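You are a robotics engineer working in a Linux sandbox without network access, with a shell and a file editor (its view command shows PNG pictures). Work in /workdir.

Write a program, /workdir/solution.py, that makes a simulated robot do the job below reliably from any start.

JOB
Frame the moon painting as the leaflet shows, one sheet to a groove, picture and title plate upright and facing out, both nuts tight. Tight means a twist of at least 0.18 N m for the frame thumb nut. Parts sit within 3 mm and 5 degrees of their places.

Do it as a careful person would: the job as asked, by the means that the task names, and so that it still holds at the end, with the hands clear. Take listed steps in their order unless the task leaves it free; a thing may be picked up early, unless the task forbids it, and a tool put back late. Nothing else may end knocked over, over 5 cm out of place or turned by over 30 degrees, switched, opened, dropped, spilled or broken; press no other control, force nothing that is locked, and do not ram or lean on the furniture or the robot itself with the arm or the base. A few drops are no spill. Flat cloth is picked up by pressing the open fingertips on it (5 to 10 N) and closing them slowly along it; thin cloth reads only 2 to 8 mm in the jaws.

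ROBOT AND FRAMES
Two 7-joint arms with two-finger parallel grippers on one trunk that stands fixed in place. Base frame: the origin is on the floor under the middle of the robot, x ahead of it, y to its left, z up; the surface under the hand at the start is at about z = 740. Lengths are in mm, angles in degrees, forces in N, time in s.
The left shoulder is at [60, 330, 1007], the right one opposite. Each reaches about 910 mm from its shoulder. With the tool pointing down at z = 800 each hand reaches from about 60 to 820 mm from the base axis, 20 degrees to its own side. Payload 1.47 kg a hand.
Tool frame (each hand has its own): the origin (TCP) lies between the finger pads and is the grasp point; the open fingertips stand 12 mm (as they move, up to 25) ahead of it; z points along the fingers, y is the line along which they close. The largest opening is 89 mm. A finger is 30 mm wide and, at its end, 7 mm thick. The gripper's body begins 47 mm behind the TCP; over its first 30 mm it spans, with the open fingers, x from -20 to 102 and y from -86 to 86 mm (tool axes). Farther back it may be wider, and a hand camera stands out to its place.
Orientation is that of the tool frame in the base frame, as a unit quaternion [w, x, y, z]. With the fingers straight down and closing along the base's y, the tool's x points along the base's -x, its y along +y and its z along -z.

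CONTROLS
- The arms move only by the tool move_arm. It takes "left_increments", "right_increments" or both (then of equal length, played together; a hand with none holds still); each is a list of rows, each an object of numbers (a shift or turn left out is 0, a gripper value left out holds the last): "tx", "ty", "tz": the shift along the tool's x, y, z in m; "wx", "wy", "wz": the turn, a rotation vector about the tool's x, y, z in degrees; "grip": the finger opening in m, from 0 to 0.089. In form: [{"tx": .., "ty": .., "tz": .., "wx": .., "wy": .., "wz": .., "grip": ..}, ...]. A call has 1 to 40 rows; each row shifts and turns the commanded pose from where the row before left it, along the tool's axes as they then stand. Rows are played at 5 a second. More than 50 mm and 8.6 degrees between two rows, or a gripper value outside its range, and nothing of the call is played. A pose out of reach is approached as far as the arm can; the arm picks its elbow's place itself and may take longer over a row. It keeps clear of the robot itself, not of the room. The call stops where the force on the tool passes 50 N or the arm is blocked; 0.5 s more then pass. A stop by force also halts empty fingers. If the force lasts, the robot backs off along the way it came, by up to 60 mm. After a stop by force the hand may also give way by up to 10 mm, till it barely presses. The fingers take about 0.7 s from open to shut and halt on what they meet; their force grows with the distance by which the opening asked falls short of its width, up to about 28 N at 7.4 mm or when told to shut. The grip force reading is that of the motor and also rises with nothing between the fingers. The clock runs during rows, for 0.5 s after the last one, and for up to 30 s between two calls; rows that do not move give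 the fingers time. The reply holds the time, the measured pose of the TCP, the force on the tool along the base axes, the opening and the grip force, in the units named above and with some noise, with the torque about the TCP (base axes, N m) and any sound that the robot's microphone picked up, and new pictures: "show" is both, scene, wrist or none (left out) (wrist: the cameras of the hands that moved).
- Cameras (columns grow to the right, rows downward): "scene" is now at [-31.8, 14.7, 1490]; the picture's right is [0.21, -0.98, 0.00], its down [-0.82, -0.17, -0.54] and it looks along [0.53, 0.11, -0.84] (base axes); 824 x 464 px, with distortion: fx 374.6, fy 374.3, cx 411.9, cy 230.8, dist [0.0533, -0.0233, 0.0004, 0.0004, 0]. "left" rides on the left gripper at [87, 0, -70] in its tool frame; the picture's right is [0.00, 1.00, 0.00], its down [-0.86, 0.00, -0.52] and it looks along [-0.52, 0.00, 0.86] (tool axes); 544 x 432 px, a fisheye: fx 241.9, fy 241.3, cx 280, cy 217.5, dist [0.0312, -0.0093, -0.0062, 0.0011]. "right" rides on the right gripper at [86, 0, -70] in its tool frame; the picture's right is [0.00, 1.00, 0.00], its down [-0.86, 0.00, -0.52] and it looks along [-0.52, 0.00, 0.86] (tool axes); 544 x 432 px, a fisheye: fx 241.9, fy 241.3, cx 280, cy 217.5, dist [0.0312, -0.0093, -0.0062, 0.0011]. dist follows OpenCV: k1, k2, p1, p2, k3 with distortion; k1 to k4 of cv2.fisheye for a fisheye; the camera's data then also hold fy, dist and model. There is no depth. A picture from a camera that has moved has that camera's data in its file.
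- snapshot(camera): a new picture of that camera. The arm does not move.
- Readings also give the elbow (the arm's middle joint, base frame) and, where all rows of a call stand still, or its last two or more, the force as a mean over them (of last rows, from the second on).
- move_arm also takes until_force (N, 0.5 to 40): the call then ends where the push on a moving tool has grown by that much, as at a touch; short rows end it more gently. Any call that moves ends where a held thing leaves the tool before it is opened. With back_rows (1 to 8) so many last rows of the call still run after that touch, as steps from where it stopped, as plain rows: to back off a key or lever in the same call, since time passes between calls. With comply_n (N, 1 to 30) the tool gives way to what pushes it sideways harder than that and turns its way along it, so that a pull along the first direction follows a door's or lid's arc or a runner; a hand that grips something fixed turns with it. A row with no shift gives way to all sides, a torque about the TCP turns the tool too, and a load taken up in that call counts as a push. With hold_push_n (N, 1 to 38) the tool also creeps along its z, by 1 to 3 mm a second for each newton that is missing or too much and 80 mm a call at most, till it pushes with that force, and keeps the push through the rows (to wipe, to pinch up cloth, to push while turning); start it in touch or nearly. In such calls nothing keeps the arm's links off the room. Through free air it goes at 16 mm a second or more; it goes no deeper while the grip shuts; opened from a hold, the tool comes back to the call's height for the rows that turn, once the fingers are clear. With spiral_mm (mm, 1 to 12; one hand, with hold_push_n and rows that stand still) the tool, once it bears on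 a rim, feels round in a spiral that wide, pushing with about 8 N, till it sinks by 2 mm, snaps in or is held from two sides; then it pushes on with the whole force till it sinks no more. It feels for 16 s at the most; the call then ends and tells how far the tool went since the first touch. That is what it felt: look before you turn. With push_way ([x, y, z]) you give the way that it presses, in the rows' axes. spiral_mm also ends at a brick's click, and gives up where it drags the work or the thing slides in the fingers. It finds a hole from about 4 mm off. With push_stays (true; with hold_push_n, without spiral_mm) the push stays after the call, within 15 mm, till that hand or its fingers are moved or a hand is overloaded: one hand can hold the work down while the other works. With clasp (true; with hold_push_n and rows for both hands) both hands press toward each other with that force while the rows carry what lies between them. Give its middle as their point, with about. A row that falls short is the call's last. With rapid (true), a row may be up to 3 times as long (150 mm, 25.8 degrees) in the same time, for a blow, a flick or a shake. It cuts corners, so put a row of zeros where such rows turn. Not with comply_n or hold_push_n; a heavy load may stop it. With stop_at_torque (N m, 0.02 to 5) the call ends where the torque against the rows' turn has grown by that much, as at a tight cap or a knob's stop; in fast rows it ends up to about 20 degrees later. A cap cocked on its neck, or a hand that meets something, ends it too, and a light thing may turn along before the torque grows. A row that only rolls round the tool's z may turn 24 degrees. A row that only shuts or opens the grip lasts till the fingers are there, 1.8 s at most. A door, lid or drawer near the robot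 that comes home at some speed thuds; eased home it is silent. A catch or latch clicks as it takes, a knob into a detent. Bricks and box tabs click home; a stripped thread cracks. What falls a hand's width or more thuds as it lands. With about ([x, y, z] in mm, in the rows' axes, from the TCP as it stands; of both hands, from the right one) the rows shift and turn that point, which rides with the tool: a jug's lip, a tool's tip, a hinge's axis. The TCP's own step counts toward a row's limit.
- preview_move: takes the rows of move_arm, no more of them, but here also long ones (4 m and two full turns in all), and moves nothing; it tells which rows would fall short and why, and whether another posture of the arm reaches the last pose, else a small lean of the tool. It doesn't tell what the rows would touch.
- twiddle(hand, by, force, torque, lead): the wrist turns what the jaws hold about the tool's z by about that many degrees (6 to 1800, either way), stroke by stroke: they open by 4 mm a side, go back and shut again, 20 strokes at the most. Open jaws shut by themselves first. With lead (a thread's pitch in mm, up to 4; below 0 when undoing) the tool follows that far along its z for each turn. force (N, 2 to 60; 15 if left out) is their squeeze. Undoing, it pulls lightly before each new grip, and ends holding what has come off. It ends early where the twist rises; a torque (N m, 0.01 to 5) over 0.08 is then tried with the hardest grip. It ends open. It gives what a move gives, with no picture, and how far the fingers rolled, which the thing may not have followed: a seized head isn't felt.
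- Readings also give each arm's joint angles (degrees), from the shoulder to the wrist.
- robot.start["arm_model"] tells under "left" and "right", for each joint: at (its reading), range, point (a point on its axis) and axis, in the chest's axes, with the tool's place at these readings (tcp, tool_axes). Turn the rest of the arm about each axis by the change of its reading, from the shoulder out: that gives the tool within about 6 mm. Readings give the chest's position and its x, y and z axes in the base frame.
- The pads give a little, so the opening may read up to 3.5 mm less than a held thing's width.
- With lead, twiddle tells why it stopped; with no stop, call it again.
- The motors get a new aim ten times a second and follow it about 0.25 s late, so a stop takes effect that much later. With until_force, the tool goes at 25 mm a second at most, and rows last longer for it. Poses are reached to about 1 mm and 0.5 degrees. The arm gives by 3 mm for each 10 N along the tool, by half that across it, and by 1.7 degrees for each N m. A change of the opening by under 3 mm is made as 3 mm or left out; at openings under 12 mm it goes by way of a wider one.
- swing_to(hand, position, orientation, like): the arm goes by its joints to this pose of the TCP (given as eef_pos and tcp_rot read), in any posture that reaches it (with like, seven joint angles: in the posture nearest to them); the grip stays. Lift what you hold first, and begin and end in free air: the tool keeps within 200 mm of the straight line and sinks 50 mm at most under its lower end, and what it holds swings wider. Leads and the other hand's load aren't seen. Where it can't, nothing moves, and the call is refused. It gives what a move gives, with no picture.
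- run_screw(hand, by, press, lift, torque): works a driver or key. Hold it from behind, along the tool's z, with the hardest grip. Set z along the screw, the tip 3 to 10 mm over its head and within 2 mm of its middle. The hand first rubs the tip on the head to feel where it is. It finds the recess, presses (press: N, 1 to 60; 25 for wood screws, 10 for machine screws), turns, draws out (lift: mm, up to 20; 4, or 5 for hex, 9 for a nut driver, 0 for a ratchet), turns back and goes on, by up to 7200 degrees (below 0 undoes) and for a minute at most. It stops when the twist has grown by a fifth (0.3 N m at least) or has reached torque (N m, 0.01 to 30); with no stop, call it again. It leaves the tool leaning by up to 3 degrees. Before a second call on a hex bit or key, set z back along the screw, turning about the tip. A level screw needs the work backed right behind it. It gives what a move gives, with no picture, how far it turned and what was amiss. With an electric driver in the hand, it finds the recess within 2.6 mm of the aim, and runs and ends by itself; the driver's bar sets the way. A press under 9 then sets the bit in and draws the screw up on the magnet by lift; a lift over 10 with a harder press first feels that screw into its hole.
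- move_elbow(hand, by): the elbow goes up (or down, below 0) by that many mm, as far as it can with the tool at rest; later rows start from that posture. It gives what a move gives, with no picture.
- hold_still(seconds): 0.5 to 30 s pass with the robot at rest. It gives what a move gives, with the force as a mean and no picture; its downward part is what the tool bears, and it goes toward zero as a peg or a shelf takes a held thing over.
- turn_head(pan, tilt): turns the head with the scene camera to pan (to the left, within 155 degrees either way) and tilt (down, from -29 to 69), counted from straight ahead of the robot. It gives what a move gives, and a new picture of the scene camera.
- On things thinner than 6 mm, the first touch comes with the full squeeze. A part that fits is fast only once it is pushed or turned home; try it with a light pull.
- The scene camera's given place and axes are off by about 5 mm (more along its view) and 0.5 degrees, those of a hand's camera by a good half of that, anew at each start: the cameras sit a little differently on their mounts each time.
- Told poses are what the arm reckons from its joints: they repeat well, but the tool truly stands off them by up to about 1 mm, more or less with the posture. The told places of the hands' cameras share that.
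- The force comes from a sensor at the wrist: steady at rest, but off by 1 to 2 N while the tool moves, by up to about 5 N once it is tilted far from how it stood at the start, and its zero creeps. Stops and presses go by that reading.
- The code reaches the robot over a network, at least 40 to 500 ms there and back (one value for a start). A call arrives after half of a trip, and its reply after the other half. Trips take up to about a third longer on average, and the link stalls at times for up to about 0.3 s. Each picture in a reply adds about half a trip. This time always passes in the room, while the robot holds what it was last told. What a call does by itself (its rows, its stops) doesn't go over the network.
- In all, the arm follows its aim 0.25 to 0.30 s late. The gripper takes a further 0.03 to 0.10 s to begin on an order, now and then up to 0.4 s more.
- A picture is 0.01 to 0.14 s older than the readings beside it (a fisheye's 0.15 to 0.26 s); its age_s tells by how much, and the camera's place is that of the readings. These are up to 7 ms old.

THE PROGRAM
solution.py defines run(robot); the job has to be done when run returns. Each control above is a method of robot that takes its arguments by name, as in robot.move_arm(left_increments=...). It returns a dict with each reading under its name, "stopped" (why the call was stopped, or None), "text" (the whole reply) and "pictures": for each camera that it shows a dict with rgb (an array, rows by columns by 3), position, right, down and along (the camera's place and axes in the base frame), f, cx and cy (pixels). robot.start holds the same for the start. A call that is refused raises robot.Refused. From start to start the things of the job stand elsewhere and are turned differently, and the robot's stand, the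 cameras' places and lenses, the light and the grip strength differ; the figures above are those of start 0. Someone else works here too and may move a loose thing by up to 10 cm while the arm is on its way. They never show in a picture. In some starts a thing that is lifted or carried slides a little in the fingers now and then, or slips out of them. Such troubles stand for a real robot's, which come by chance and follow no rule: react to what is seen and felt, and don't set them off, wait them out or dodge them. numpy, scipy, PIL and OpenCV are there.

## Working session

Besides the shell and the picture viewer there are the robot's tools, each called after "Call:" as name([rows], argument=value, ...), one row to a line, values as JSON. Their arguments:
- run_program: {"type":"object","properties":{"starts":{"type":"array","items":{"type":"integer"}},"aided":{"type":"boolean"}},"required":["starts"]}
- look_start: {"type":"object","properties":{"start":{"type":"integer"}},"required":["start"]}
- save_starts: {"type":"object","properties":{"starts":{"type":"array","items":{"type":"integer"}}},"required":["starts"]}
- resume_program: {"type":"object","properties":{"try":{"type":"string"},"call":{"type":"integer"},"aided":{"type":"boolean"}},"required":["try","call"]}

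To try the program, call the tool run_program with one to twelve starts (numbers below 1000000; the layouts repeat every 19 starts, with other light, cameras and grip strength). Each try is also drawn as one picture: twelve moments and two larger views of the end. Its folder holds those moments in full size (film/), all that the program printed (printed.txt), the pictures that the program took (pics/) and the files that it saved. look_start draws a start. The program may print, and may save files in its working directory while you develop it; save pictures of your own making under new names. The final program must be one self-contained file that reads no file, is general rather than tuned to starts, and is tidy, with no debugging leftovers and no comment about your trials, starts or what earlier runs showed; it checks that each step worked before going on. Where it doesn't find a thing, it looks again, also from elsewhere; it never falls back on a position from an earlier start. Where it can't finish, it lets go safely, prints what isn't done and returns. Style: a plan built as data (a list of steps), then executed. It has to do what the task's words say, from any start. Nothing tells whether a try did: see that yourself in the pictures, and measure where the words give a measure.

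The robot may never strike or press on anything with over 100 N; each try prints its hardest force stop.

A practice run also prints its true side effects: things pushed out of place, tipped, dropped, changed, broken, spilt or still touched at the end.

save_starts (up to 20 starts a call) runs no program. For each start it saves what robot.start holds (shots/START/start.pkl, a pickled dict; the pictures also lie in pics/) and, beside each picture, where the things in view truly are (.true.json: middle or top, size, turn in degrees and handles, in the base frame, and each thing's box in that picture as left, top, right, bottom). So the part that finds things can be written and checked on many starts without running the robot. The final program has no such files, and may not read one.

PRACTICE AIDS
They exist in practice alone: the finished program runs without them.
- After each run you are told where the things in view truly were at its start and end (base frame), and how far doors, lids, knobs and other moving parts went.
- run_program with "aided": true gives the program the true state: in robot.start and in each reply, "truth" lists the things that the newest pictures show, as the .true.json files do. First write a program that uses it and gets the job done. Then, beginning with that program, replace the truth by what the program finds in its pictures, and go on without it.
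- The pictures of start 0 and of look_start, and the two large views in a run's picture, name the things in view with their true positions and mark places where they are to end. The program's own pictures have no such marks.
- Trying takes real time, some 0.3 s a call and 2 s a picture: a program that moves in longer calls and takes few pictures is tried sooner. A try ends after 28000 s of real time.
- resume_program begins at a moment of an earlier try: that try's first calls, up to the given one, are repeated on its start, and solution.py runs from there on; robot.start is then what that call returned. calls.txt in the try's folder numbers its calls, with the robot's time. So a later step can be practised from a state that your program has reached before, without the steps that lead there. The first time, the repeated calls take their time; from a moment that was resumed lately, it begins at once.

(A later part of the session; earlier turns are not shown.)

Call:
run_program(starts=[119,115,116,122,124,125], aided=true)

```text
start 119: the program ran to its end; ended at 417 s after 210 calls; force stops 0; side effects: none; picture: runs/045_start119/film.png
truly, at the start (base frame, mm): frame foot middle [456.0, 88.0, 829.0], turned -90.0 degrees; grooved frame side middle [299.0, 312.0, 808.0], turned 98.0 degrees; grooved frame side middle [576.0, 124.0, 808.0], turned 85.0 degrees; backing board middle [485.0, 378.0, 808.0], turned -90.0 degrees; moon painting middle [380.0, -201.0, 808.0], turned -90.0 degrees; window mount middle [385.0, 379.0, 808.0], turned -90.0 degrees; acrylic pane middle [486.0, -202.0, 808.0], turned -90.0 degrees; frame top rail middle [341.0, 89.0, 759.0], turned -90.0 degrees; title plate middle [309.0, -101.0, 767.0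], turned -90.0 degrees; frame thumb nut middle [364.0, 235.0, 759.0], turned -34.0 degrees; frame thumb nut middle [258.0, 76.0, 753.0], turned -34.0 degrees; picture frame board middle [426.0, 88.0, 757.0], turned -90.0 degrees
truly, at the end (base frame, mm): frame foot middle [458.0, 89.0, 829.0], turned -90.0 degrees; grooved frame side middle [466.0, 170.0, 824.0], turned -91.0 degrees; grooved frame side middle [466.0, 7.0, 824.0], turned 90.0 degrees; moon painting middle [469.0, 89.0, 826.0], turned -90.0 degrees; window mount middle [462.0, 89.0, 826.0], turned -90.0 degrees; acrylic pane middle [456.0, 90.0, 826.0], turned -90.0 degrees; frame top rail middle [467.0, 89.0, 887.0], turned -90.0 degrees; title plate middle [309.0, -101.0, 767.0], turned -90.0 degrees; frame thumb nut middle [364.0, 235.0, 759.0], turned -34.0 degrees; frame thumb nut middle [258.0, 76.0, 753.0], turned -33.0 degrees

start 115: the program ran to its end; ended at 414 s after 217 calls; force stops 0; side effects: none; picture: runs/045_start115/film.png
truly, at the start (base frame, mm): frame foot middle [570.0, 110.0, 829.0], turned -92.0 degrees; grooved frame side middle [397.0, 174.0, 808.0], turned 112.0 degrees; grooved frame side middle [400.0, 85.0, 808.0], turned 5.0 degrees; backing board middle [605.0, 399.0, 808.0], turned -92.0 degrees; moon painting middle [489.0, -178.0, 808.0], turned -92.0 degrees; window mount middle [505.0, 402.0, 808.0], turned -92.0 degrees; acrylic pane middle [595.0, -180.0, 808.0], turned -92.0 degrees; frame top rail middle [455.0, 113.0, 759.0], turned -92.0 degrees; title plate middle [420.0, -76.0, 767.0], turned -92.0 degrees; frame thumb nut middle [570.0, 280.0, 759.0], turned 95.0 degrees; frame thumb nut middle [478.0,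 -33.0, 759.0], turned -145.0 degrees; picture frame board middle [540.0, 111.0, 757.0], turned -92.0 degrees; picture frame leaflet middle [846.0, 138.0, 873.0], turned -90.0 degrees
truly, at the end (base frame, mm): frame foot middle [571.0, 111.0, 829.0], turned -92.0 degrees; grooved frame side middle [582.0, 192.0, 824.0], turned -92.0 degrees; grooved frame side middle [576.0, 30.0, 824.0], turned 88.0 degrees; moon painting middle [583.0, 110.0, 826.0], turned -92.0 degrees; window mount middle [576.0, 111.0, 826.0], turned -92.0 degrees; acrylic pane middle [569.0, 111.0, 826.0], turned -92.0 degrees; frame top rail middle [580.0, 111.0, 887.0], turned -92.0 degrees; title plate middle [420.0, -76.0, 767.0], turned -92.0 degrees; frame thumb nut middle [570.0, 280.0, 759.0], turned 95.0 degrees; frame thumb nut middle [478.0, -33.0, 759.0], turned -145.0 degrees

start 116: the program ran to its end; ended at 809 s after 345 calls; force stops 0; side effects: none; picture: runs/045_start116/film.png
truly, at the start (base frame, mm): frame foot middle [464.0, 81.0, 829.0], turned -91.0 degrees; grooved frame side middle [653.0, -74.0, 788.0], turned 175.0 degrees; grooved frame side middle [437.0, -93.0, 808.0], turned 142.0 degrees; backing board middle [495.0, 371.0, 808.0], turned -91.0 degrees; moon painting middle [387.0, -208.0, 808.0], turned -91.0 degrees; window mount middle [395.0, 372.0, 808.0], turned -91.0 degrees; acrylic pane middle [492.0, -209.0, 808.0], turned -91.0 degrees; frame top rail middle [349.0, 83.0, 759.0], turned -91.0 degrees; title plate middle [316.0, -107.0, 767.0], turned -91.0 degrees; frame thumb nut middle [449.0, 223.0, 759.0], turned -109.0 degrees; frame thumb nut middle [574.0, 10.0, 759.0], turned 177.0 degrees;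 picture frame board middle [434.0, 82.0, 757.0], turned -91.0 degrees; picture frame leaflet middle [782.0, 74.0, 873.0], turned -99.0 degrees
truly, at the end (base frame, mm): frame foot middle [466.0, 77.0, 829.0], turned -91.0 degrees; grooved frame side middle [473.0, -5.0, 824.0], turned 89.0 degrees; grooved frame side middle [475.0, 158.0, 824.0], turned -91.0 degrees; moon painting middle [477.0, 77.0, 826.0], turned -91.0 degrees; window mount middle [471.0, 76.0, 826.0], turned -91.0 degrees; acrylic pane middle [464.0, 76.0, 826.0], turned -91.0 degrees; frame top rail middle [474.0, 76.0, 887.0], turned -91.0 degrees; title plate middle [316.0, -107.0, 767.0], turned -91.0 degrees; frame thumb nut middle [449.0, 223.0, 759.0], turned -109.0 degrees; frame thumb nut middle [574.0, 10.0, 759.0], turned 177.0 degrees
right side: the side is not where it was; looking again.

start 122: the program ran to its end; ended at 637 s after 322 calls; force stops 0; side effects: none; picture: runs/045_start122/film.png
truly, at the start (base frame, mm): frame foot middle [412.0, 159.0, 829.0], turned -90.0 degrees; grooved frame side middle [240.0, 359.0, 808.0], turned -53.0 degrees; grooved frame side middle [598.0, 91.0, 762.0], turned -116.0 degrees; backing board middle [438.0, 449.0, 808.0], turned -90.0 degrees; moon painting middle [340.0, -131.0, 808.0], turned -90.0 degrees; window mount middle [338.0, 449.0, 808.0], turned -90.0 degrees; acrylic pane middle [445.0, -131.0, 808.0], turned -90.0 degrees; frame top rail middle [299.0, 167.0, 759.0], turned -109.0 degrees; title plate middle [267.0, -31.0, 767.0], turned -90.0 degrees; frame thumb nut middle [342.0, 315.0, 759.0], turned -112.0 degrees; frame thumb nut middle [528.0, 256.0, 759.0], turned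 143.0 degrees; picture frame board middle [382.0, 159.0, 757.0], turned -90.0 degrees; picture frame leaflet middle [734.0, 172.0, 873.0], turned -80.0 degrees
truly, at the end (base frame, mm): frame foot middle [413.0, 158.0, 829.0], turned -90.0 degrees; grooved frame side middle [422.0, 239.0, 824.0], turned -90.0 degrees; grooved frame side middle [421.0, 76.0, 824.0], turned 90.0 degrees; moon painting middle [425.0, 158.0, 826.0], turned -91.0 degrees; window mount middle [418.0, 158.0, 826.0], turned -91.0 degrees; acrylic pane middle [412.0, 157.0, 826.0], turned -91.0 degrees; frame top rail middle [422.0, 157.0, 887.0], turned 89.0 degrees; title plate middle [267.0, -32.0, 767.0], turned -90.0 degrees; frame thumb nut middle [342.0, 315.0, 759.0], turned -112.0 degrees; frame thumb nut middle [528.0, 256.0, 759.0], turned 143.0 degrees

start 124: the program ran to its end; ended at 413 s after 215 calls; force stops 0; side effects: none; picture: runs/045_start124/film.png
truly, at the start (base frame, mm): frame foot middle [513.0, 130.0, 829.0], turned -91.0 degrees; grooved frame side middle [604.0, 241.0, 808.0], turned 31.0 degrees; grooved frame side middle [376.0, 23.0, 808.0], turned 128.0 degrees; backing board middle [545.0, 420.0, 808.0], turned -91.0 degrees; moon painting middle [435.0, -158.0, 808.0], turned -91.0 degrees; window mount middle [445.0, 422.0, 808.0], turned -91.0 degrees; acrylic pane middle [541.0, -160.0, 808.0], turned -91.0 degrees; frame top rail middle [392.0, 168.0, 759.0], turned 67.0 degrees; title plate middle [365.0, -57.0, 767.0], turned -91.0 degrees; frame thumb nut middle [510.0, 270.0, 759.0], turned -17.0 degrees; frame thumb nut middle [506.0, -25.0, 759.0], turned -106.0 degrees; picture frame board middle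 [483.0, 131.0, 757.0], turned -91.0 degrees; picture frame leaflet middle [764.0, 131.0, 873.0], turned -91.0 degrees
truly, at the end (base frame, mm): frame foot middle [513.0, 130.0, 829.0], turned -91.0 degrees; grooved frame side middle [520.0, 49.0, 824.0], turned 89.0 degrees; grooved frame side middle [522.0, 211.0, 824.0], turned -91.0 degrees; moon painting middle [524.0, 130.0, 826.0], turned -91.0 degrees; window mount middle [517.0, 131.0, 826.0], turned -91.0 degrees; acrylic pane middle [511.0, 131.0, 826.0], turned -91.0 degrees; frame top rail middle [521.0, 130.0, 887.0], turned 89.0 degrees; title plate middle [365.0, -57.0, 767.0], turned -91.0 degrees; frame thumb nut middle [510.0, 270.0, 759.0], turned -17.0 degrees; frame thumb nut middle [506.0, -25.0, 759.0], turned -106.0 degrees

start 125: the program ran to its end; ended at 1637 s after 827 calls; force stops 0; side effects: none; picture: runs/045_start125/film.png
truly, at the start (base frame, mm): frame foot middle [526.0, 264.0, 829.0], turned -89.0 degrees; grooved frame side middle [550.0, 105.0, 808.0], turned -134.0 degrees; grooved frame side middle [346.0, 231.0, 808.0], turned -102.0 degrees; backing board middle [549.0, 554.0, 808.0], turned -89.0 degrees; moon painting middle [457.0, -27.0, 808.0], turned -89.0 degrees; window mount middle [449.0, 553.0, 808.0], turned -89.0 degrees; acrylic pane middle [562.0, -26.0, 808.0], turned -89.0 degrees; frame top rail middle [411.0, 262.0, 759.0], turned -89.0 degrees; title plate middle [383.0, 72.0, 767.0], turned -89.0 degrees; frame thumb nut middle [417.0, 426.0, 759.0], turned 162.0 degrees; frame thumb nut middle [628.0, 182.0, 759.0], turned 41.0 degrees; picture frame board middle [496.0, 263.0, 757.0], turned -89.0 degrees
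truly, at the end (base frame, mm): frame foot middle [525.0, 265.0, 829.0], turned -90.0 degrees; grooved frame side middle [533.0, 183.0, 824.0], turned 90.0 degrees; grooved frame side middle [534.0, 346.0, 824.0], turned -90.0 degrees; backing board middle [543.0, 264.0, 826.0], turned -90.0 degrees; moon painting middle [536.0, 265.0, 826.0], turned -90.0 degrees; window mount middle [530.0, 265.0, 826.0], turned -90.0 degrees; acrylic pane middle [524.0, 264.0, 826.0], turned -90.0 degrees; frame top rail middle [440.0, 266.0, 759.0], turned 90.0 degrees; title plate middle [383.0, 72.0, 767.0], turned -89.0 degrees; frame thumb nut middle [417.0, 426.0, 759.0], turned 162.0 degrees; frame thumb nut middle [628.0, 182.0, 759.0], turned 41.0 degrees
top rail: it slipped out of the left hand; looking again.
top rail: the rail cannot be taken where it is; looking again.
top rail: the rail cannot be taken where it is; looking again.
top rail: the rail cannot be taken where it is; looking again.
top rail: the rail cannot be taken where it is; looking again.
top rail: the rail cannot be taken where it is; looking again.
top rail: the rail cannot be taken where it is; looking again.
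top rail: the rail cannot be taken where it is; looking again.
top rail: the rail cannot be taken where it is; looking again.
top rail: the rail cannot be taken where it is; looking again.
top rail: the rail cannot be taken where it is; looking again.
top rail: the rail cannot be taken where it is; looking again.
top rail: the rail cannot be taken where it is; looking again.
top rail: the rail cannot be taken where it is; looking again.
top rail: the rail cannot be taken where it is; looking again.
Stopped: the step "top rail" keeps failing. Not done: top rail.
```

```bash
cd /workdir && for s in 119 115 116 122 124 125; do echo == $s; grep -h "ASIDE\|LOWER rail\|TAKE rail" runs/045_start$s/log.txt | cut -c1-200; done; echo; grep -n "TAKE rail" -A60 runs/045_start125/log.txt | grep -v "foot/" | cut -c1-220 | head -60; grep "NO MOVE\|FOUND" runs/045_start125/log.txt | tail -5 | cut -c1-250
```

```text
== 119
[132] TAKE rail left lean 0>0 slant 0 op 64  w 40 cost 0.0 at [-84.9   0.1   6.7] tilt 0 to [ 39.7   1.2 135. ] t0 cpu 70
[143] ASIDE -130 left v 38 True first sup 0.94 fits 1 d [ 0.9 -0.5 -0.1] 0.1 err [ 0.8 -0.2 -1.2]
[145] ASIDE -110 left v 39 True first sup 0.88 fits 1 d [ 0.8 -0.5 -0.1] 0.2 err [ 0.7 -0.1 -1.1]
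[147] ASIDE -90 left v 40 True first sup 0.74 fits 13 d [ 0.  -0.5 -0. ] 0.1 err [-0.1 -0.1 -1.1]
[149] ASIDE 55 left v 41 True first sup 0.93 fits 13 d [ 1.  -0.5 -0.1] 0.1 err [ 0.9 -0.1 -1.1]
[151] ASIDE 90 left v 42 True first sup 0.94 fits 13 d [ 0.9 -0.5 -0.1] 0.1 err [ 0.8 -0.2 -1.1]
[153] ASIDE 110 left v 43 True first sup 0.85 fits 13 d [ 0.  -0.5 -0. ] 0.1 err [-0.  -0.1 -1.1]
[159] LOWER rail True aim [0. 0.] at [ 0.5 -0.7 -1. ] turn [-1.3  0.2  0.1]
== 115
[143] TAKE rail left lean 0>0 slant 0 op 64  w 40 cost 0.0 at [-85.2   0.2   6.7] tilt 0 to [ 38.8   2.1 135.1] t0 cpu 31
[154] ASIDE -130 left v 40 True first sup 0.96 fits 1 d [ 0.7 -1.4 -0.1] 0.1 err [ 0.9  0.5 -1.5]
[156] ASIDE -110 left v 41 True first sup 0.94 fits 1 d [ 0.5 -1.5 -0. ] 0.2 err [ 0.7  0.4 -1.4]
[158] ASIDE -90 left v 42 True first sup 0.82 fits 13 d [ 0.6 -1.3 -0.1] 0.1 err [ 0.8  0.6 -1.4]
[160] ASIDE 55 left v 43 True first sup 0.85 fits 13 d [ 0.2 -1.8 -0.1] 0.1 err [ 0.4  0.1 -1.4]
[162] ASIDE 90 left v 44 True first sup 0.88 fits 13 d [-0.  -1.8 -0. ] 0.1 err [ 0.2  0.1 -1.4]
[164] ASIDE 110 left v 45 True first sup 0.90 fits 1 d [-0.4 -2.1 -0. ] 0.2 err [-0.1 -0.2 -1.4]
[168] LOWER rail True aim [-0.  0.] at [-0.3 -0.6  0.5] turn [ 0.4 -0.  -0.1]
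== 116
[234] TAKE rail left lean 0>0 slant 0 op 64  w 40 cost 0.0 at [-84.9  -0.1   6.9] tilt 0 to [ 40.4  -4.3 135.1] t0 cpu 107
[245] ASIDE -130 left v 68 True first sup 0.94 fits 1 d [-0.4  0.1 -0.1] 0.0 err [ 0.1  0.5 -1.7]
[247] ASIDE -110 left v 69 True first sup 0.95 fits 1 d [-0.3  0.3 -0.1] 0.0 err [ 0.2  0.7 -1.7]
[249] ASIDE -90 left v 70 True first sup 0.87 fits 13 d [-0.5  0.2 -0. ] 0.2 err [-0.   0.6 -1.6]
[251] ASIDE 55 left v 71 True first sup 0.79 fits 13 d [-0.1 -0.7 -0.1] 0.8 err [ 0.3 -0.3 -1.6]
[253] ASIDE 90 left v 72 True first sup 0.99 fits 1 d [-0.4 -1.  -0. ] 0.2 err [ 0.1 -0.5 -1.6]
[255] ASIDE 110 left v 73 True first sup 0.90 fits 1 d [-1. -1. -0.] 0.1 err [-0.5 -0.6 -1.6]
[259] LOWER rail True aim [0. 0.] at [-0.4 -0.6  1.5] turn [-0.2 -0.2 -0.1]
== 122
[224] TAKE rail left lean 0>0 slant 0 op 64  w 40 cost 0.0 at [-83.2   7.8   6.7] tilt 0 to [ 39.7  -1.7 135. ] t0 cpu 53
[235] ASIDE -130 left v 60 True first sup 0.96 fits 1 d [ 0.3  0.7 -0.1] 0.1 err [ 0.8  0.3 -0.7]
[237] ASIDE -110 left v 61 True first sup 0.90 fits 1 d [0.3 0.5 0. ] 0.1 err [ 0.7  0.1 -0.7]
[239] ASIDE -90 left v 62 True first sup 0.88 fits 13 d [-0.2 -0.  -0. ] 0.2 err [ 0.3 -0.5 -0.7]
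[241] ASIDE 55 left v 63 True first sup 0.85 fits 13 d [0.2 0.2 0. ] 0.2 err [ 0.7 -0.2 -0.7]
[243] ASIDE 90 left v 64 True first sup 0.95 fits 1 d [-0.4  0.   0. ] 0.2 err [ 0.1 -0.4 -0.7]
[245] ASIDE 110 left v 65 True first sup 0.76 fits 13 d [-0.8  0.2 -0. ] 0.4 err [-0.3 -0.2 -0.7]
[251] LOWER rail True aim [0. 0.] at [ 0.2 -0.2  0.2] turn [-0.6 -0.2 -0.1]
== 124
[141] TAKE rail left lean 0>0 slant 0 op 64  w 40 cost 0.0 at [-92.1  36.3   6.6] tilt 0 to [ 38.7  -1.2 135. ] t0 cpu 23
[152] ASIDE -130 left v 40 True first sup 0.94 fits 1 d [-0.4  1.4 -0. ] 0.0 err [0.3 0.2 0.7]
[154] ASIDE -110 left v 41 True first sup 0.98 fits 1 d [-0.4  1.2 -0. ] 0.2 err [ 0.2 -0.1  0.7]
[156] ASIDE -90 left v 42 True first sup 0.86 fits 13 d [-0.4  1.5 -0. ] 0.1 err [0.2 0.2 0.7]
[158] ASIDE 55 left v 43 True first sup 0.89 fits 13 d [-0.1  1.1 -0. ] 0.1 err [ 0.6 -0.2  0.7]
[160] ASIDE 90 left v 44 True first sup 0.89 fits 13 d [-0.1  0.9 -0. ] 0.0 err [ 0.5 -0.4  0.7]
[162] ASIDE 110 left v 45 True first sup 0.86 fits 13 d [-0.4  0.8 -0. ] 0.4 err [ 0.2 -0.5  0.7]
[166] LOWER rail True aim [0. 0.] at [-0.3 -0.4 -0.2] turn [ 0.1 -0.   0.2]
== 125
[155] TAKE rail left lean 0>0 slant 0 op 64  w 40 cost 0.0 at [-85.2   0.1   6.8] tilt 0 to [ 37.3   1.6 134.9] t0 cpu 29
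[166] ASIDE -130 left v 44 True first sup 0.93 fits 1 d [ 0.1 -0.2 -0. ] 0.1 err [ 0.1  0.2 -1.1]
[168] ASIDE -110 left v 45 True first sup 0.93 fits 1 d [-0.2 -0.2  0. ] 0.1 err [-0.2  0.2 -1. ]

182:[155] TAKE rail left lean 0>0 slant 0 op 64  w 40 cost 0.0 at [-85.2   0.1   6.8] tilt 0 to [ 37.3   1.6 134.9] t0 cpu 29
183-[156]   t417 l move 2  p [522.7 264.2 958. ] F [ 0.4  0.3 -0.1] T [-0.06, 0.08, 0.0] op 64.0 elb 1300  
184-[158] sight RAIL v [42] sup 0.95 n 146 d [ 0.5 -0.2  0. ] 0.2 err [-0.   0.2 -1.2] tilt 0.1/0
185-[160]   t429 l move 7 until_=5 p [410.6 262.4 777.3] F [0.4 0.  0.2] T [-0.01, 0.07, 0.0] op 64.0 elb 1292  
186-[161] sight RAIL v [43] sup 0.91 n 112 d [-0.1  0.2 -0.1] 0.0 err [-0.2  0.4 -1.3] tilt 0.1/0
187-[162]   t431 l move 2  p [410.8 262.4 777.5] F [0.4 0.1 0.2] T [-0.01, 0.06, 0.0] op 40.0 elb 1292  
188-[166] held v 44 sup 0.82 n 133 x2 d [-0.1  0.2  5.1] [ 0.  -0.5  0. ] err [-0.3  0.2 -1.4] tilt 0.3/0
190-[166] ASIDE -130 left v 44 True first sup 0.93 fits 1 d [ 0.1 -0.2 -0. ] 0.1 err [ 0.1  0.2 -1.1]
192-[168] ASIDE -110 left v 45 True first sup 0.93 fits 1 d [-0.2 -0.2  0. ] 0.1 err [-0.2  0.2 -1. ]
193-[169]   t447 l move 4  p [443.4 266.3 949.8] F [0.3 0.  0.1] T [-0.01, 0.06, 0.0] op 0.0 elb 1302 stopped in row 4: the held thing left the tool 
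194-[169] SAY top rail: it slipped out of the left hand; looking again.
195-[172]   t453 l move 2  p [ 462.3  533.2 1020.1] F [0.2 0.2 0. ] T [-0.04, 0.05, 0.01] op 88.9 elb 1304  
197-[196] check_sides SIDE v [50, 54, 51] sup 0.89 n 534 d [0.5 0.3 0.4] 0.2 err [-0.2  0.7 -0.7] tilt 0.2/0
198-[196] check_sides SIDE v [48, 49, 46] sup 0.93 n 496 d [ 0.2 -0.8  0.5] 0.2 err [-0.2  0.2 -0.5] tilt 0.2/0
199-[196] FOUND [('rail', [-55.0, 4.0, 7.0], 0, True), ('nut', [131.0, -83.0, 7.0], 0, True), ('nut', [-77.0, 164.0, 7.0], 0, True)] missing []
200-[196] NO MOVE rail 2
201-[196] NO MOVE rail 20
202-[196] NO MOVE rail 52
203-[196] SAY top rail: the rail cannot be taken where it is; looking again.
205-[222] check_sides SIDE v [62, 66, 63] sup 0.89 n 529 d [0.4 0.4 0.3] 0.2 err [-0.4  0.6 -0.8] tilt 0.2/0
206-[222] check_sides SIDE v [60, 61, 58] sup 0.94 n 498 d [ 0.1 -0.9  0.5] 0.2 err [-0.3 -0.1 -0.6] tilt 0.1/0
207-[222] FOUND [('rail', [-56.0, 3.0, 7.0], 0, True), ('nut', [131.0, -83.0, 7.0], 0, True), ('nut', [-77.0, 164.0, 7.0], 0, True)] missing []
208-[222] NO MOVE rail 2
209-[222] NO MOVE rail 20
210-[222] NO MOVE rail 54
211-[222] SAY top rail: the rail cannot be taken where it is; looking again.
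212-[224]   t607 r swin 0 like=[5.8, 9.6, 24.6, 95.0, -4.1, 76.2, -97.48955292199915] p [ 279.5 -569.9 1096.7] F [-0.5  0.3  0.3] T [-0.04, -0.08, 0.0] op 88.9 elb 1287  
213-[238]   t646 l swin 0 like=[-59.5, -37.9, 44.0, 128.7, 25.6, 81.4, -97.48955292199916] p [ 280.5  569.8 1097. ] F [0.3 0.2 0.5] T [-0.05, 0.07, 0.02] op 88.9 elb 1281  
215-[250] check_sides SIDE v [74, 78, 75] sup 0.89 n 533 d [0.3 0.6 0.5] 0.2 err [-0.4  0.7 -0.4] tilt 0.2/0
216-[250] check_sides SIDE v [72, 73, 70] sup 0.91 n 498 d [-0.  -1.   0.7] 0.5 err [-0.5 -0.3 -0.2] tilt 0.4/0
217-[250] FOUND [('rail', [-56.0, 3.0, 7.0], 0, True), ('nut', [131.0, -83.0, 7.0], 0, True), ('nut', [-77.0, 164.0, 7.0], 0, True)] missing []
218-[250] NO MOVE rail 2
219-[250] NO MOVE rail 20
220-[250] NO MOVE rail 54
221-[250] SAY top rail: the rail cannot be taken where it is; looking again.
223-[276] check_sides SIDE v [86, 90, 87] sup 0.89 n 530 d [0.5 0.2 0.3] 0.1 err [-0.3  0.6 -0.8] tilt 0.1/0
224-[276] check_sides SIDE v [84, 85, 82] sup 0.90 n 495 d [ 0.1 -1.   0.7] 0.3 err [-0.3 -0.1 -0.4] tilt 0.2/0
225-[276] FOUND [('rail', [-56.0, 4.0, 7.0], 0, True), ('nut', [131.0, -83.0, 7.0], 0, True), ('nut', [-77.0, 164.0, 7.0], 0, True)] missing []
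226-[276] NO MOVE rail 2
227-[276] NO MOVE rail 20
228-[276] NO MOVE rail 52
229-[276] SAY top rail: the rail cannot be taken where it is; looking again.
231-[302] check_sides SIDE v [98, 102, 99] sup 0.87 n 528 d [0.5 0.4 0.1] 0.2 err [-0.3  0.7 -1. ] tilt 0.2/0
232-[302] check_sides SIDE v [96, 97, 94] sup 0.94 n 499 d [ 0.1 -1.1  0.9] 0.4 err [-0.4 -0.2 -0.3] tilt 0.2/0
233-[302] FOUND [('rail', [-56.0, 3.0, 7.0], 0, True), ('nut', [131.0, -83.0, 7.0], 0, True), ('nut', [-77.0, 164.0, 7.0], 0, True)] missing []
234-[302] NO MOVE rail 2
235-[302] NO MOVE rail 20
236-[302] NO MOVE rail 54
237-[302] SAY top rail: the rail cannot be taken where it is; looking again.
238-[304]   t847 r swin 0 like=[5.8, 9.6, 24.6, 95.0, -4.1, 76.2, -97.48955292199915] p [ 279.9 -570.  1097.7] F [-0.5  0.4 -0.2] T [-0.06, -0.09, 0.0] op 88.9 elb 1287  
240-[329] check_sides SIDE v [110, 114, 111] sup 0.87 n 531 d [0.6 0.3 0.3] 0.2 err [ 0.1  0.7 -0.6] tilt 0.2/0
241-[329] check_sides SIDE v [108, 109, 106] sup 0.90 n 497 d [ 0.2 -0.7  0.3] 0.2 err [-0.2  0.2 -0.6] tilt 0.1/0
242-[329] FOUND [('rail', [-55.0, 4.0, 7.0], 0, True), ('nut', [131.0, -83.0, 7.0], 0, True), ('nut', [-77.0, 164.0, 7.0], 0, True)] missing []
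[541] FOUND [('rail', [-56.0, 4.0, 7.0], 0, True), ('nut', [131.0, -83.0, 7.0], 0, True), ('nut', [-77.0, 164.0, 7.0], 0, True)] missing []
[541] NO MOVE rail 2
[541] NO MOVE rail 20
[541] NO MOVE rail 52
[568] FOUND [('rail', [-56.0, 3.0, 7.0], 0, True), ('nut', [131.0, -83.0, 7.0], 0, True), ('nut', [-77.0, 164.0, 7.0], 0, True)] missing []
```

View /workdir/runs/045_start125/film.png

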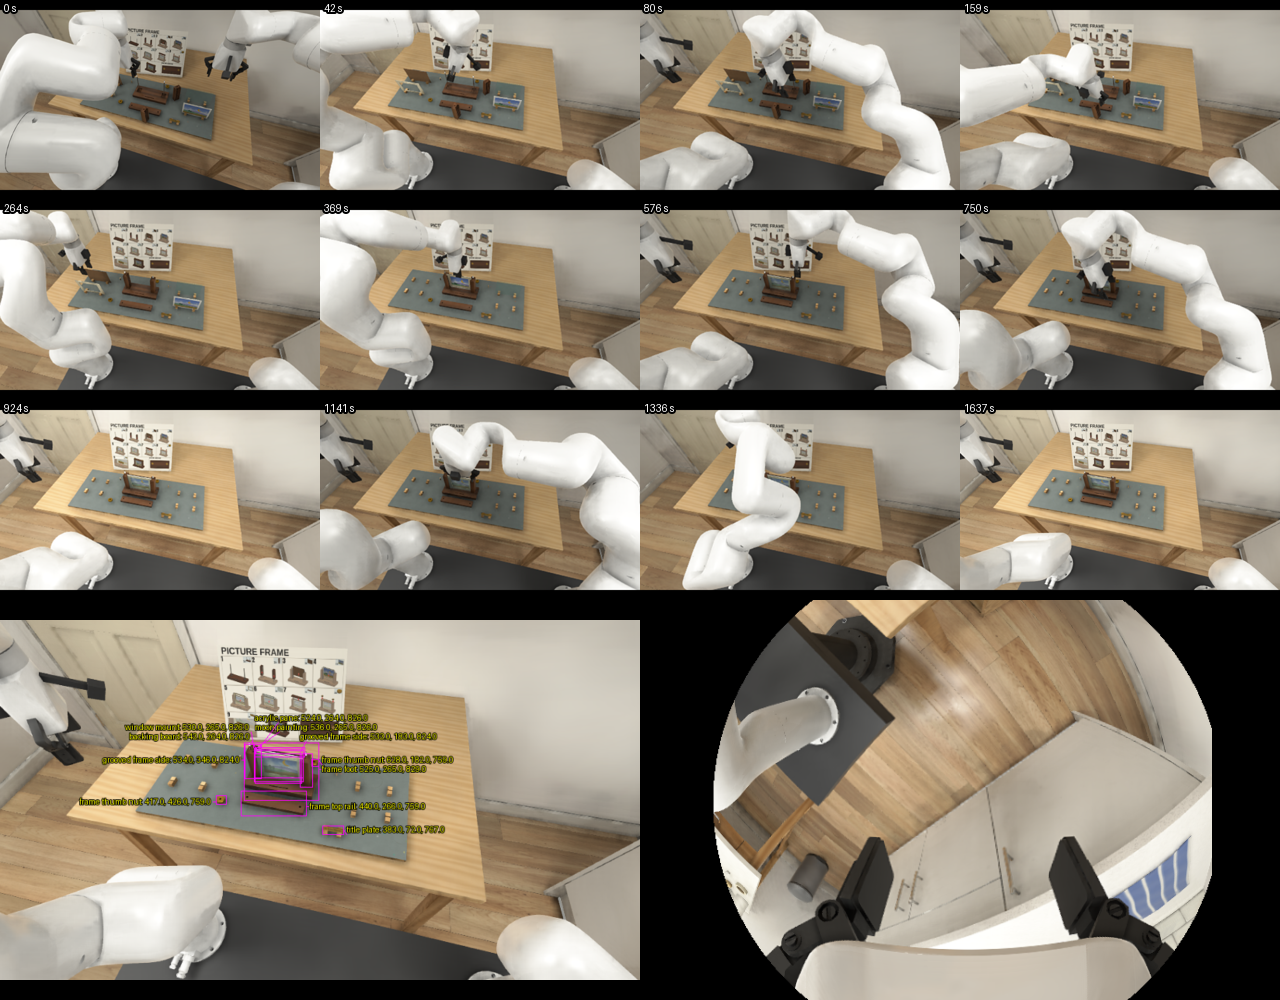

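```bash
cd /workdir && grep -n "^class Grasp" -A150 /tmp/solution_run044.py | head -210; sed -n 1944,2035p /tmp/solution_run044.py
```

```text
1206:class Grasp:
1207-    """The tool's pose T in a part's frame, the part's width there and the opening to come with.
1208-
1209-    The fingers go to the entry pose and close on a span; these differ from T and the width where the part
1210-    swings round once it is lifted. A grasp that feels lowers its fingertips to the ground before it closes.
1211-    """
1212-
1213-    def __init__(self, T, width, opening, cost, entry=None, span=None, feels=False):
1214-        self.T, self.width, self.opening, self.cost, self.feels = T, width, opening, cost, feels
1215-        self.entry, self.span = T if entry is None else entry, span or width
1216-
1217-
1218-def grasps(shape, widths, heights, pitches, bites, gaps=(12, 5)):
1219-    """All grasps across the widths (by yaw) whose fingertips pass a point of the shape's axis by a bite.
1220-
1221-    Of the heights, bites and gaps the first are the best.
1222-    """
1223-    found, ranked = [], (enumerate(options) for options in (heights, bites, gaps))
1224-    for (yaw, width), pitch, (i, height), (j, bite), (k, gap) in itertools.product(widths.items(), pitches, *ranked):
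1225-        T = pointing_down(0, 0, height, yaw, pitch) @ shift(z=bite - tip_reach(width))
1226-        if clearance([T], GRIPPER_BODY, [shape])[0] > 6:
1227-            cost = 0.7 * i + 0.7 * j + k + 1.5 * (width < max(widths.values()))
1228-            found.append(Grasp(T, width, width + 2 * gap, cost))
1229-    return found
1230-
1231-
1232-def sheet_grasps():
1233-    """Grasps on a sheet's faces at any edge or corner. A lying sheet is met at a slant, one finger under it."""
1234-    found = []
1235-    for quarter, slant, yaw in itertools.product(range(4), range(-60, 61, 10), (90, 270)):
1236-        half_width, half_height = SHEET.half[1:][::(-1) ** quarter]
1237-        spots = [(share * (half_width - 16), 0, (12, 8)) for share in (0, 0.5, -0.5, 1, -1)]
1238-        for along, slope, bites in [*spots, (half_width, 45, (20, 14))]:
1239-            edge = turn(X, 90 * quarter) @ shift(0, along, half_height) @ turn(X, -slope) @ pointing_down(0, 0, 0, yaw)
1240-            for rank, bite in enumerate(bites):
1241-                thickness = 2 / np.cos(np.radians(slant))
1242-                span = thickness + bite * np.tan(np.radians(abs(slant)))
1243-                opening = span + (10 if slant else 24)
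1244-                aside = np.sign(slant) * ((opening - thickness) / 2 - 2)
1245-                entry = edge @ turn(X, slant) @ shift(0, aside, bite - tip_reach(opening))
1246-                cost = 1.5 * rank + (slant / 25) ** 2 + abs(slant) / 20 + abs(along) / 60
1247-                found.append(Grasp(edge @ shift(z=bite - tip_reach(2)), 2, opening, cost, entry, span))
1248-    return found
1249-
1250-
1251-def plate_grasps():
1252-    """Grasps on the plate's ends from all round, and those that pinch it off the ground."""
1253-    ends = {0: 60, 180: 60}
1254-    found = [Grasp(grasp.T @ shift(x), 60, grasp.opening, grasp.cost + abs(x) / 4)
1255-             for grasp in grasps(PLATE, ends, (0,), range(-180, 180, 5), (4, 1), (7,)) for x in (0, 3, -3)]
1256-    return found + [Grasp(grasp.T, 60, grasp.opening, 2.5, grasp.T @ shift(z=-4), feels=True)
1257-                    for grasp in grasps(PLATE, ends, (0,), (90, -90), (1,), (5,))]
1258-
1259-
1260-def side_grasps(steepest):
1261-    return grasps(SIDE, {0: 36, 180: 36, 90: 25, 270: 25}, (34, 16, -2), range(-steepest, steepest + 1, 15), (8, 0))
1262-
1263-
1264-def nut_grasps(steepest):
1265-    widths = dict.fromkeys(range(0, 360, 15), 26)
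1266-    return grasps(NUT, widths, (0,), range(-steepest, steepest + 1, 15), (4.5, 1.5, -1.5), (10, 5))
1267-
1268-
1269-def overturned_nut_grasps():
1270-    """Grasps on a nut that lies on its head. The steep ones pinch it with the lower corner of the fingertips."""
1271-    ways = ((180, 0, 6.5), (135, 9.5, 5), (-135, -9.5, 5), (120, 8.5, 3.5))     # pitch, shift across the tips, bite
1272-    return [Grasp(pointing_down(0, 0, -2, yaw, pitch) @ shift(x, 0, bite - tip_reach(26)), 26, 40, 1)
1273-            for yaw in range(0, 360, 30) for pitch, x, bite in ways]
1274-
1275-
1276-def edgewise_rail_grasps():
1277-    """Grasps on the faces of a rail that stands on its narrow edge."""
1278-    return [Grasp(turn(Y, side) @ pointing_down(0, 0, 20, yaw) @ shift(z=12 - tip_reach(14)), 14, 34, 1)
1279-            for side in (90, -90) for yaw in (90, 270)]
1280-
1281-
1282-# The grasps in which a part can be fitted, and those in which it can be moved about.
1283-FITTING = {SIDE: side_grasps(45),
1284-           SHEET: grasps(SHEET, {90: 2, 270: 2}, (52.5,), range(-30, 31, 10), (12,), (13,)),
1285-           RAIL: grasps(RAIL, {90: 40, 270: 40}, (0,), range(-20, 21, 10), (4.5, 2, 0)),
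1286-           NUT: nut_grasps(30),
1287-           PLATE: grasps(PLATE, {0: 60}, (18.8,), (30, 35), (15,), (10,))}
1288-MOVING = {SIDE: side_grasps(120), SHEET: sheet_grasps(), RAIL: FITTING[RAIL] + edgewise_rail_grasps(),
1289-          NUT: nut_grasps(90) + overturned_nut_grasps(), PLATE: plate_grasps()}
1290-
1291-
1292-def backed_off(T, by):
1293-    """The tool, or each of them, drawn back upward in the plane of its fingers."""
1294-    T = T.copy()
1295-    T[..., :3, 3] += unit(Z - T[..., 2:3, 1] * T[..., :3, 1]) * np.asarray(by)[..., None]
1296-    return T
1297-
1298-
1299-class Move:
1300-    """A part to be taken by a hand in a grasp and put at a goal, after hovering over it."""
1301-
1302-    def __init__(self, part, hand, grasp, goal, hover):
1303-        self.part, self.hand, self.grasp, self.goal, self.hover = part, hand, grasp, goal, hover
1304-
1305-    @property
1306-    def pick(self):
1307-        return self.part.gripped_pose @ self.grasp.entry
1308-
1309-    @property
1310-    def standoff(self):
1311-        """How far above the grasp the hand stops to look at the part."""
1312-        return highest(self.part.shape, self.part.pose) - self.pick[2, 3] + STANDOFF
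1313-
1314-    @property
1315-    def lift(self):
1316-        """The hand's shift after which the part hangs free. If it swings round, its far end is not dragged."""
1317-        shape, lying, hanging = self.part.shape, self.part.gripped_pose, self.pick @ inverse(self.grasp.T)
1318-        far = np.clip(-self.grasp.T[:3, 3], shape.low, shape.high)
1319-        x, y, _ = place(lying, far) - place(hanging, far)
1320-        return shift(x, y, 30 + max(lowest(shape, lying) - lowest(shape, hanging), 0))
1321-
1322-    @property
1323-    def stops(self):
1324-        end = self.goal @ self.grasp.T
1325-        return [backed_off(self.pick, self.standoff), self.pick, self.lift @ self.pick, raised(end, self.hover), end]
1326-
1327-
1328-# ---------------------------------------------------------------- what is where
1329-
1330-class Missed(Trouble):
1331-    """A part is not where it was thought to be."""
1332-
1333-    def __init__(self, part, how='is not where it was'):
1334-        super().__init__(f'the {part.name} {how}')
1335-        self.part = part
1336-
1337-
1338-class Part:
1339-    def __init__(self, name, shape, T):
1340-        self.name, self.shape, self.pose = name, shape, T
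1341-        self.left_at = T            # where a hand last had it
1342-        self.seat = None            # its pose on the foot, once it is fitted
1343-        self.stand = None           # the stand in which a sheet or the plate waits
1344-        self.sure = True            # whether it has been seen well enough to be taken
1345-        self.tight = False
1346-
1347-    @property
1348-    def box(self):
1349-        return self.shape.at(self.pose)
1350-
1351-    @property
1352-    def gripped_pose(self):
1353-        """Its pose once the fingers close. What leans in a stand is set straight by them."""
1354-        return straightened(self.shape, self.pose) if self.stand and self.ready else self.pose
1355-
1356-    @property
    def put_down(self, goal):
        """Put the held part down at a goal other than its seat."""
        scene, hand, part = self.scene, self.move.hand, self.move.part
        stand = scene.stand_of(part.shape, goal)
        self.carry(raised(goal, 30))
        view = hand.look()
        self.sight_held(view)
        if stand:
            scene.locate_stand(stand, [view], [box.at(hand.pose) for box in self.load(hand)])
            self.slot_in(stand, scene.set_in(stand, part.shape, goal))
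        else:
            hand.settle(raised(goal, 12) @ inverse(self.held))
            hand.touch(raised(hand.aim, -18), 3, 2)
        part.sure = False
        self.let_go()

    def slot_in(self, stand, goal):
        """Set the held sheet or plate on a stand's blocks, and rub it over them until it has sunk into the slot."""
        hand, across = self.move.hand, self.scene.slots[stand][:3, 0]
        hand.settle(shift(*3.5 * across) @ raised(goal, stand.depth + 14) @ inverse(self.held))
        force = np.clip(hand.wrench[2] + 2.5, 1, 8)
        hand.touch(raised(hand.aim, -stand.depth - 22), 3, 1.5)
        top = hand.pose[2, 3]
        for slide in [-0.8] * 10 + [0.8] * 12:
            sunk = top - hand.pose[2, 3]
            if sunk > stand.depth - 2:
                break
            self.rub(force, slide * (sunk < 1.5) * across, 0.7)

    def rub(self, force, slide, yaw):
        """Press the held part down while it is slid along, and turned to and fro by the yaw."""
        hand = self.move.hand
        middle = pose(None, (hand.aim @ self.held)[:3, 3])
        turns = [middle @ turn(Z, yaw * way) @ inverse(middle) for way in (0, 1, 1, -1, -1, 0)]
        hand.press(force, [shift(*slide) @ T @ hand.aim for T in turns])

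    # Setting right a part that cannot be fitted as it is

    def resting_goals(self, part, postures):
        """Goals on free spots of the board in each of the postures and any yaw, and their costs."""
        scene, goals, rooms = self.scene, [], []
        spots = place(scene.board, grid(np.arange(-130, 131, 20), np.arange(-370, 371, 20), [0]).reshape(-1, 3))
        for posture, yaw in itertools.product(postures, range(0, 360, 30)):
            poses = np.tile(level(0, 0, -lowest(part.shape, posture), yaw) @ posture, (len(spots), 1, 1))
            corners = place(poses[0], part.shape.outline.points) + spots[:, None]
            poses[:, :3, 3] += spots
            to_edge = (BOARD.high - np.abs(BOARD.at(scene.board).local(corners)))[..., :2].min((1, 2))
            room = np.minimum(clearance(poses, [part.shape], scene.obstacles(part), 70.0), to_edge + 7)
            for _ in range(6):
                if room.max() > 15:
                    goals.append(poses[room.argmax()])
                    rooms.append(room.max())
                    room[np.linalg.norm(spots - spots[room.argmax()], axis=1) < 70] = 0
        rested = np.reshape([T if tilt(T) > 60 else laid_flat(part.shape, T, scene.board) for T in goals], (-1, 4, 4))
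        onward = [self.pick_costs(part, rested, grasp).min(0) for grasp in MOVING[part.shape]
                  if grasp.cost < 2.3 and tilt(grasp.T @ DOWN) < max(46, tilt(postures[0]) - 44)]
        ways = np.linalg.norm((rested - part.pose)[:, :2, 3], axis=1)
        costs = 2 * ramp(np.array(rooms), 70, 15) + np.min(onward, axis=0) + ways / 200
        spins = [turn(Z, yaw) for yaw in range(0, 360, 30 if part.shape is NUT else 360)]
        return np.reshape([T @ spin for T in goals for spin in spins], (-1, 4, 4)), np.repeat(costs, len(spins))

    def stowing_goals(self, part, turns):
        """Goals for a sheet or the plate from which that many quarter turns are left to do, and their costs."""
        scene, shape, goals = self.scene, part.shape, []
        if shape is PLATE and turns == 1:
            blocks = [box.at(scene.board) for stand in SHEET_STANDS for box in stand.boxes]
            goals = [block.middle @ level(0, 0, block.half[2] + 1, yaw) @ turn(Y, face)
                     for block in blocks for yaw in range(0, 360, 90) for face in (90, -90)]
        elif turns < 2 or part.name in SIGNS:
            rolls = {90 * turns, -90 * turns % 360} | (set() if part.name in SIGNS else {90 * turns + 180})
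            goals = [scene.set_in(stand, shape, scene.slots[stand] @ turn(Z, yaw) @ turn(X, roll))
                     for stand in STANDS[shape] for yaw in (0, 180) for roll in rolls]
        goals = np.reshape(goals, (-1, 4, 4))
        goals = goals[clearance(raised(goals, 15), [shape], scene.obstacles(part)) > 2] if len(goals) else goals
        return goals, 3.0 * (part.name in SIGNS) * (goals[:, :3, 0] @ scene.board[:3, 0] < -0.5)

    def set_right(self, part):
        """Move a part: to where it is ready to be fitted if that can be done, else nearer to that."""
        if part.shape in STANDS:
            choices = (self.stowing_goals(part, turns) for turns in range(3))
        else:
            choices = (self.resting_goals(part, postures) for postures in POSTURES[part.shape])
        release = 10 * (part.shape is NUT and tilt(part.pose) > 120)
        for goals, costs in choices:
            if move := self.choose([part], MOVING[part.shape], goals, 30, release, costs):
                self.take(move)
                self.put_down(move.goal)
                return
        raise Missed(part, 'cannot be taken where it is')

    # Mishaps
```

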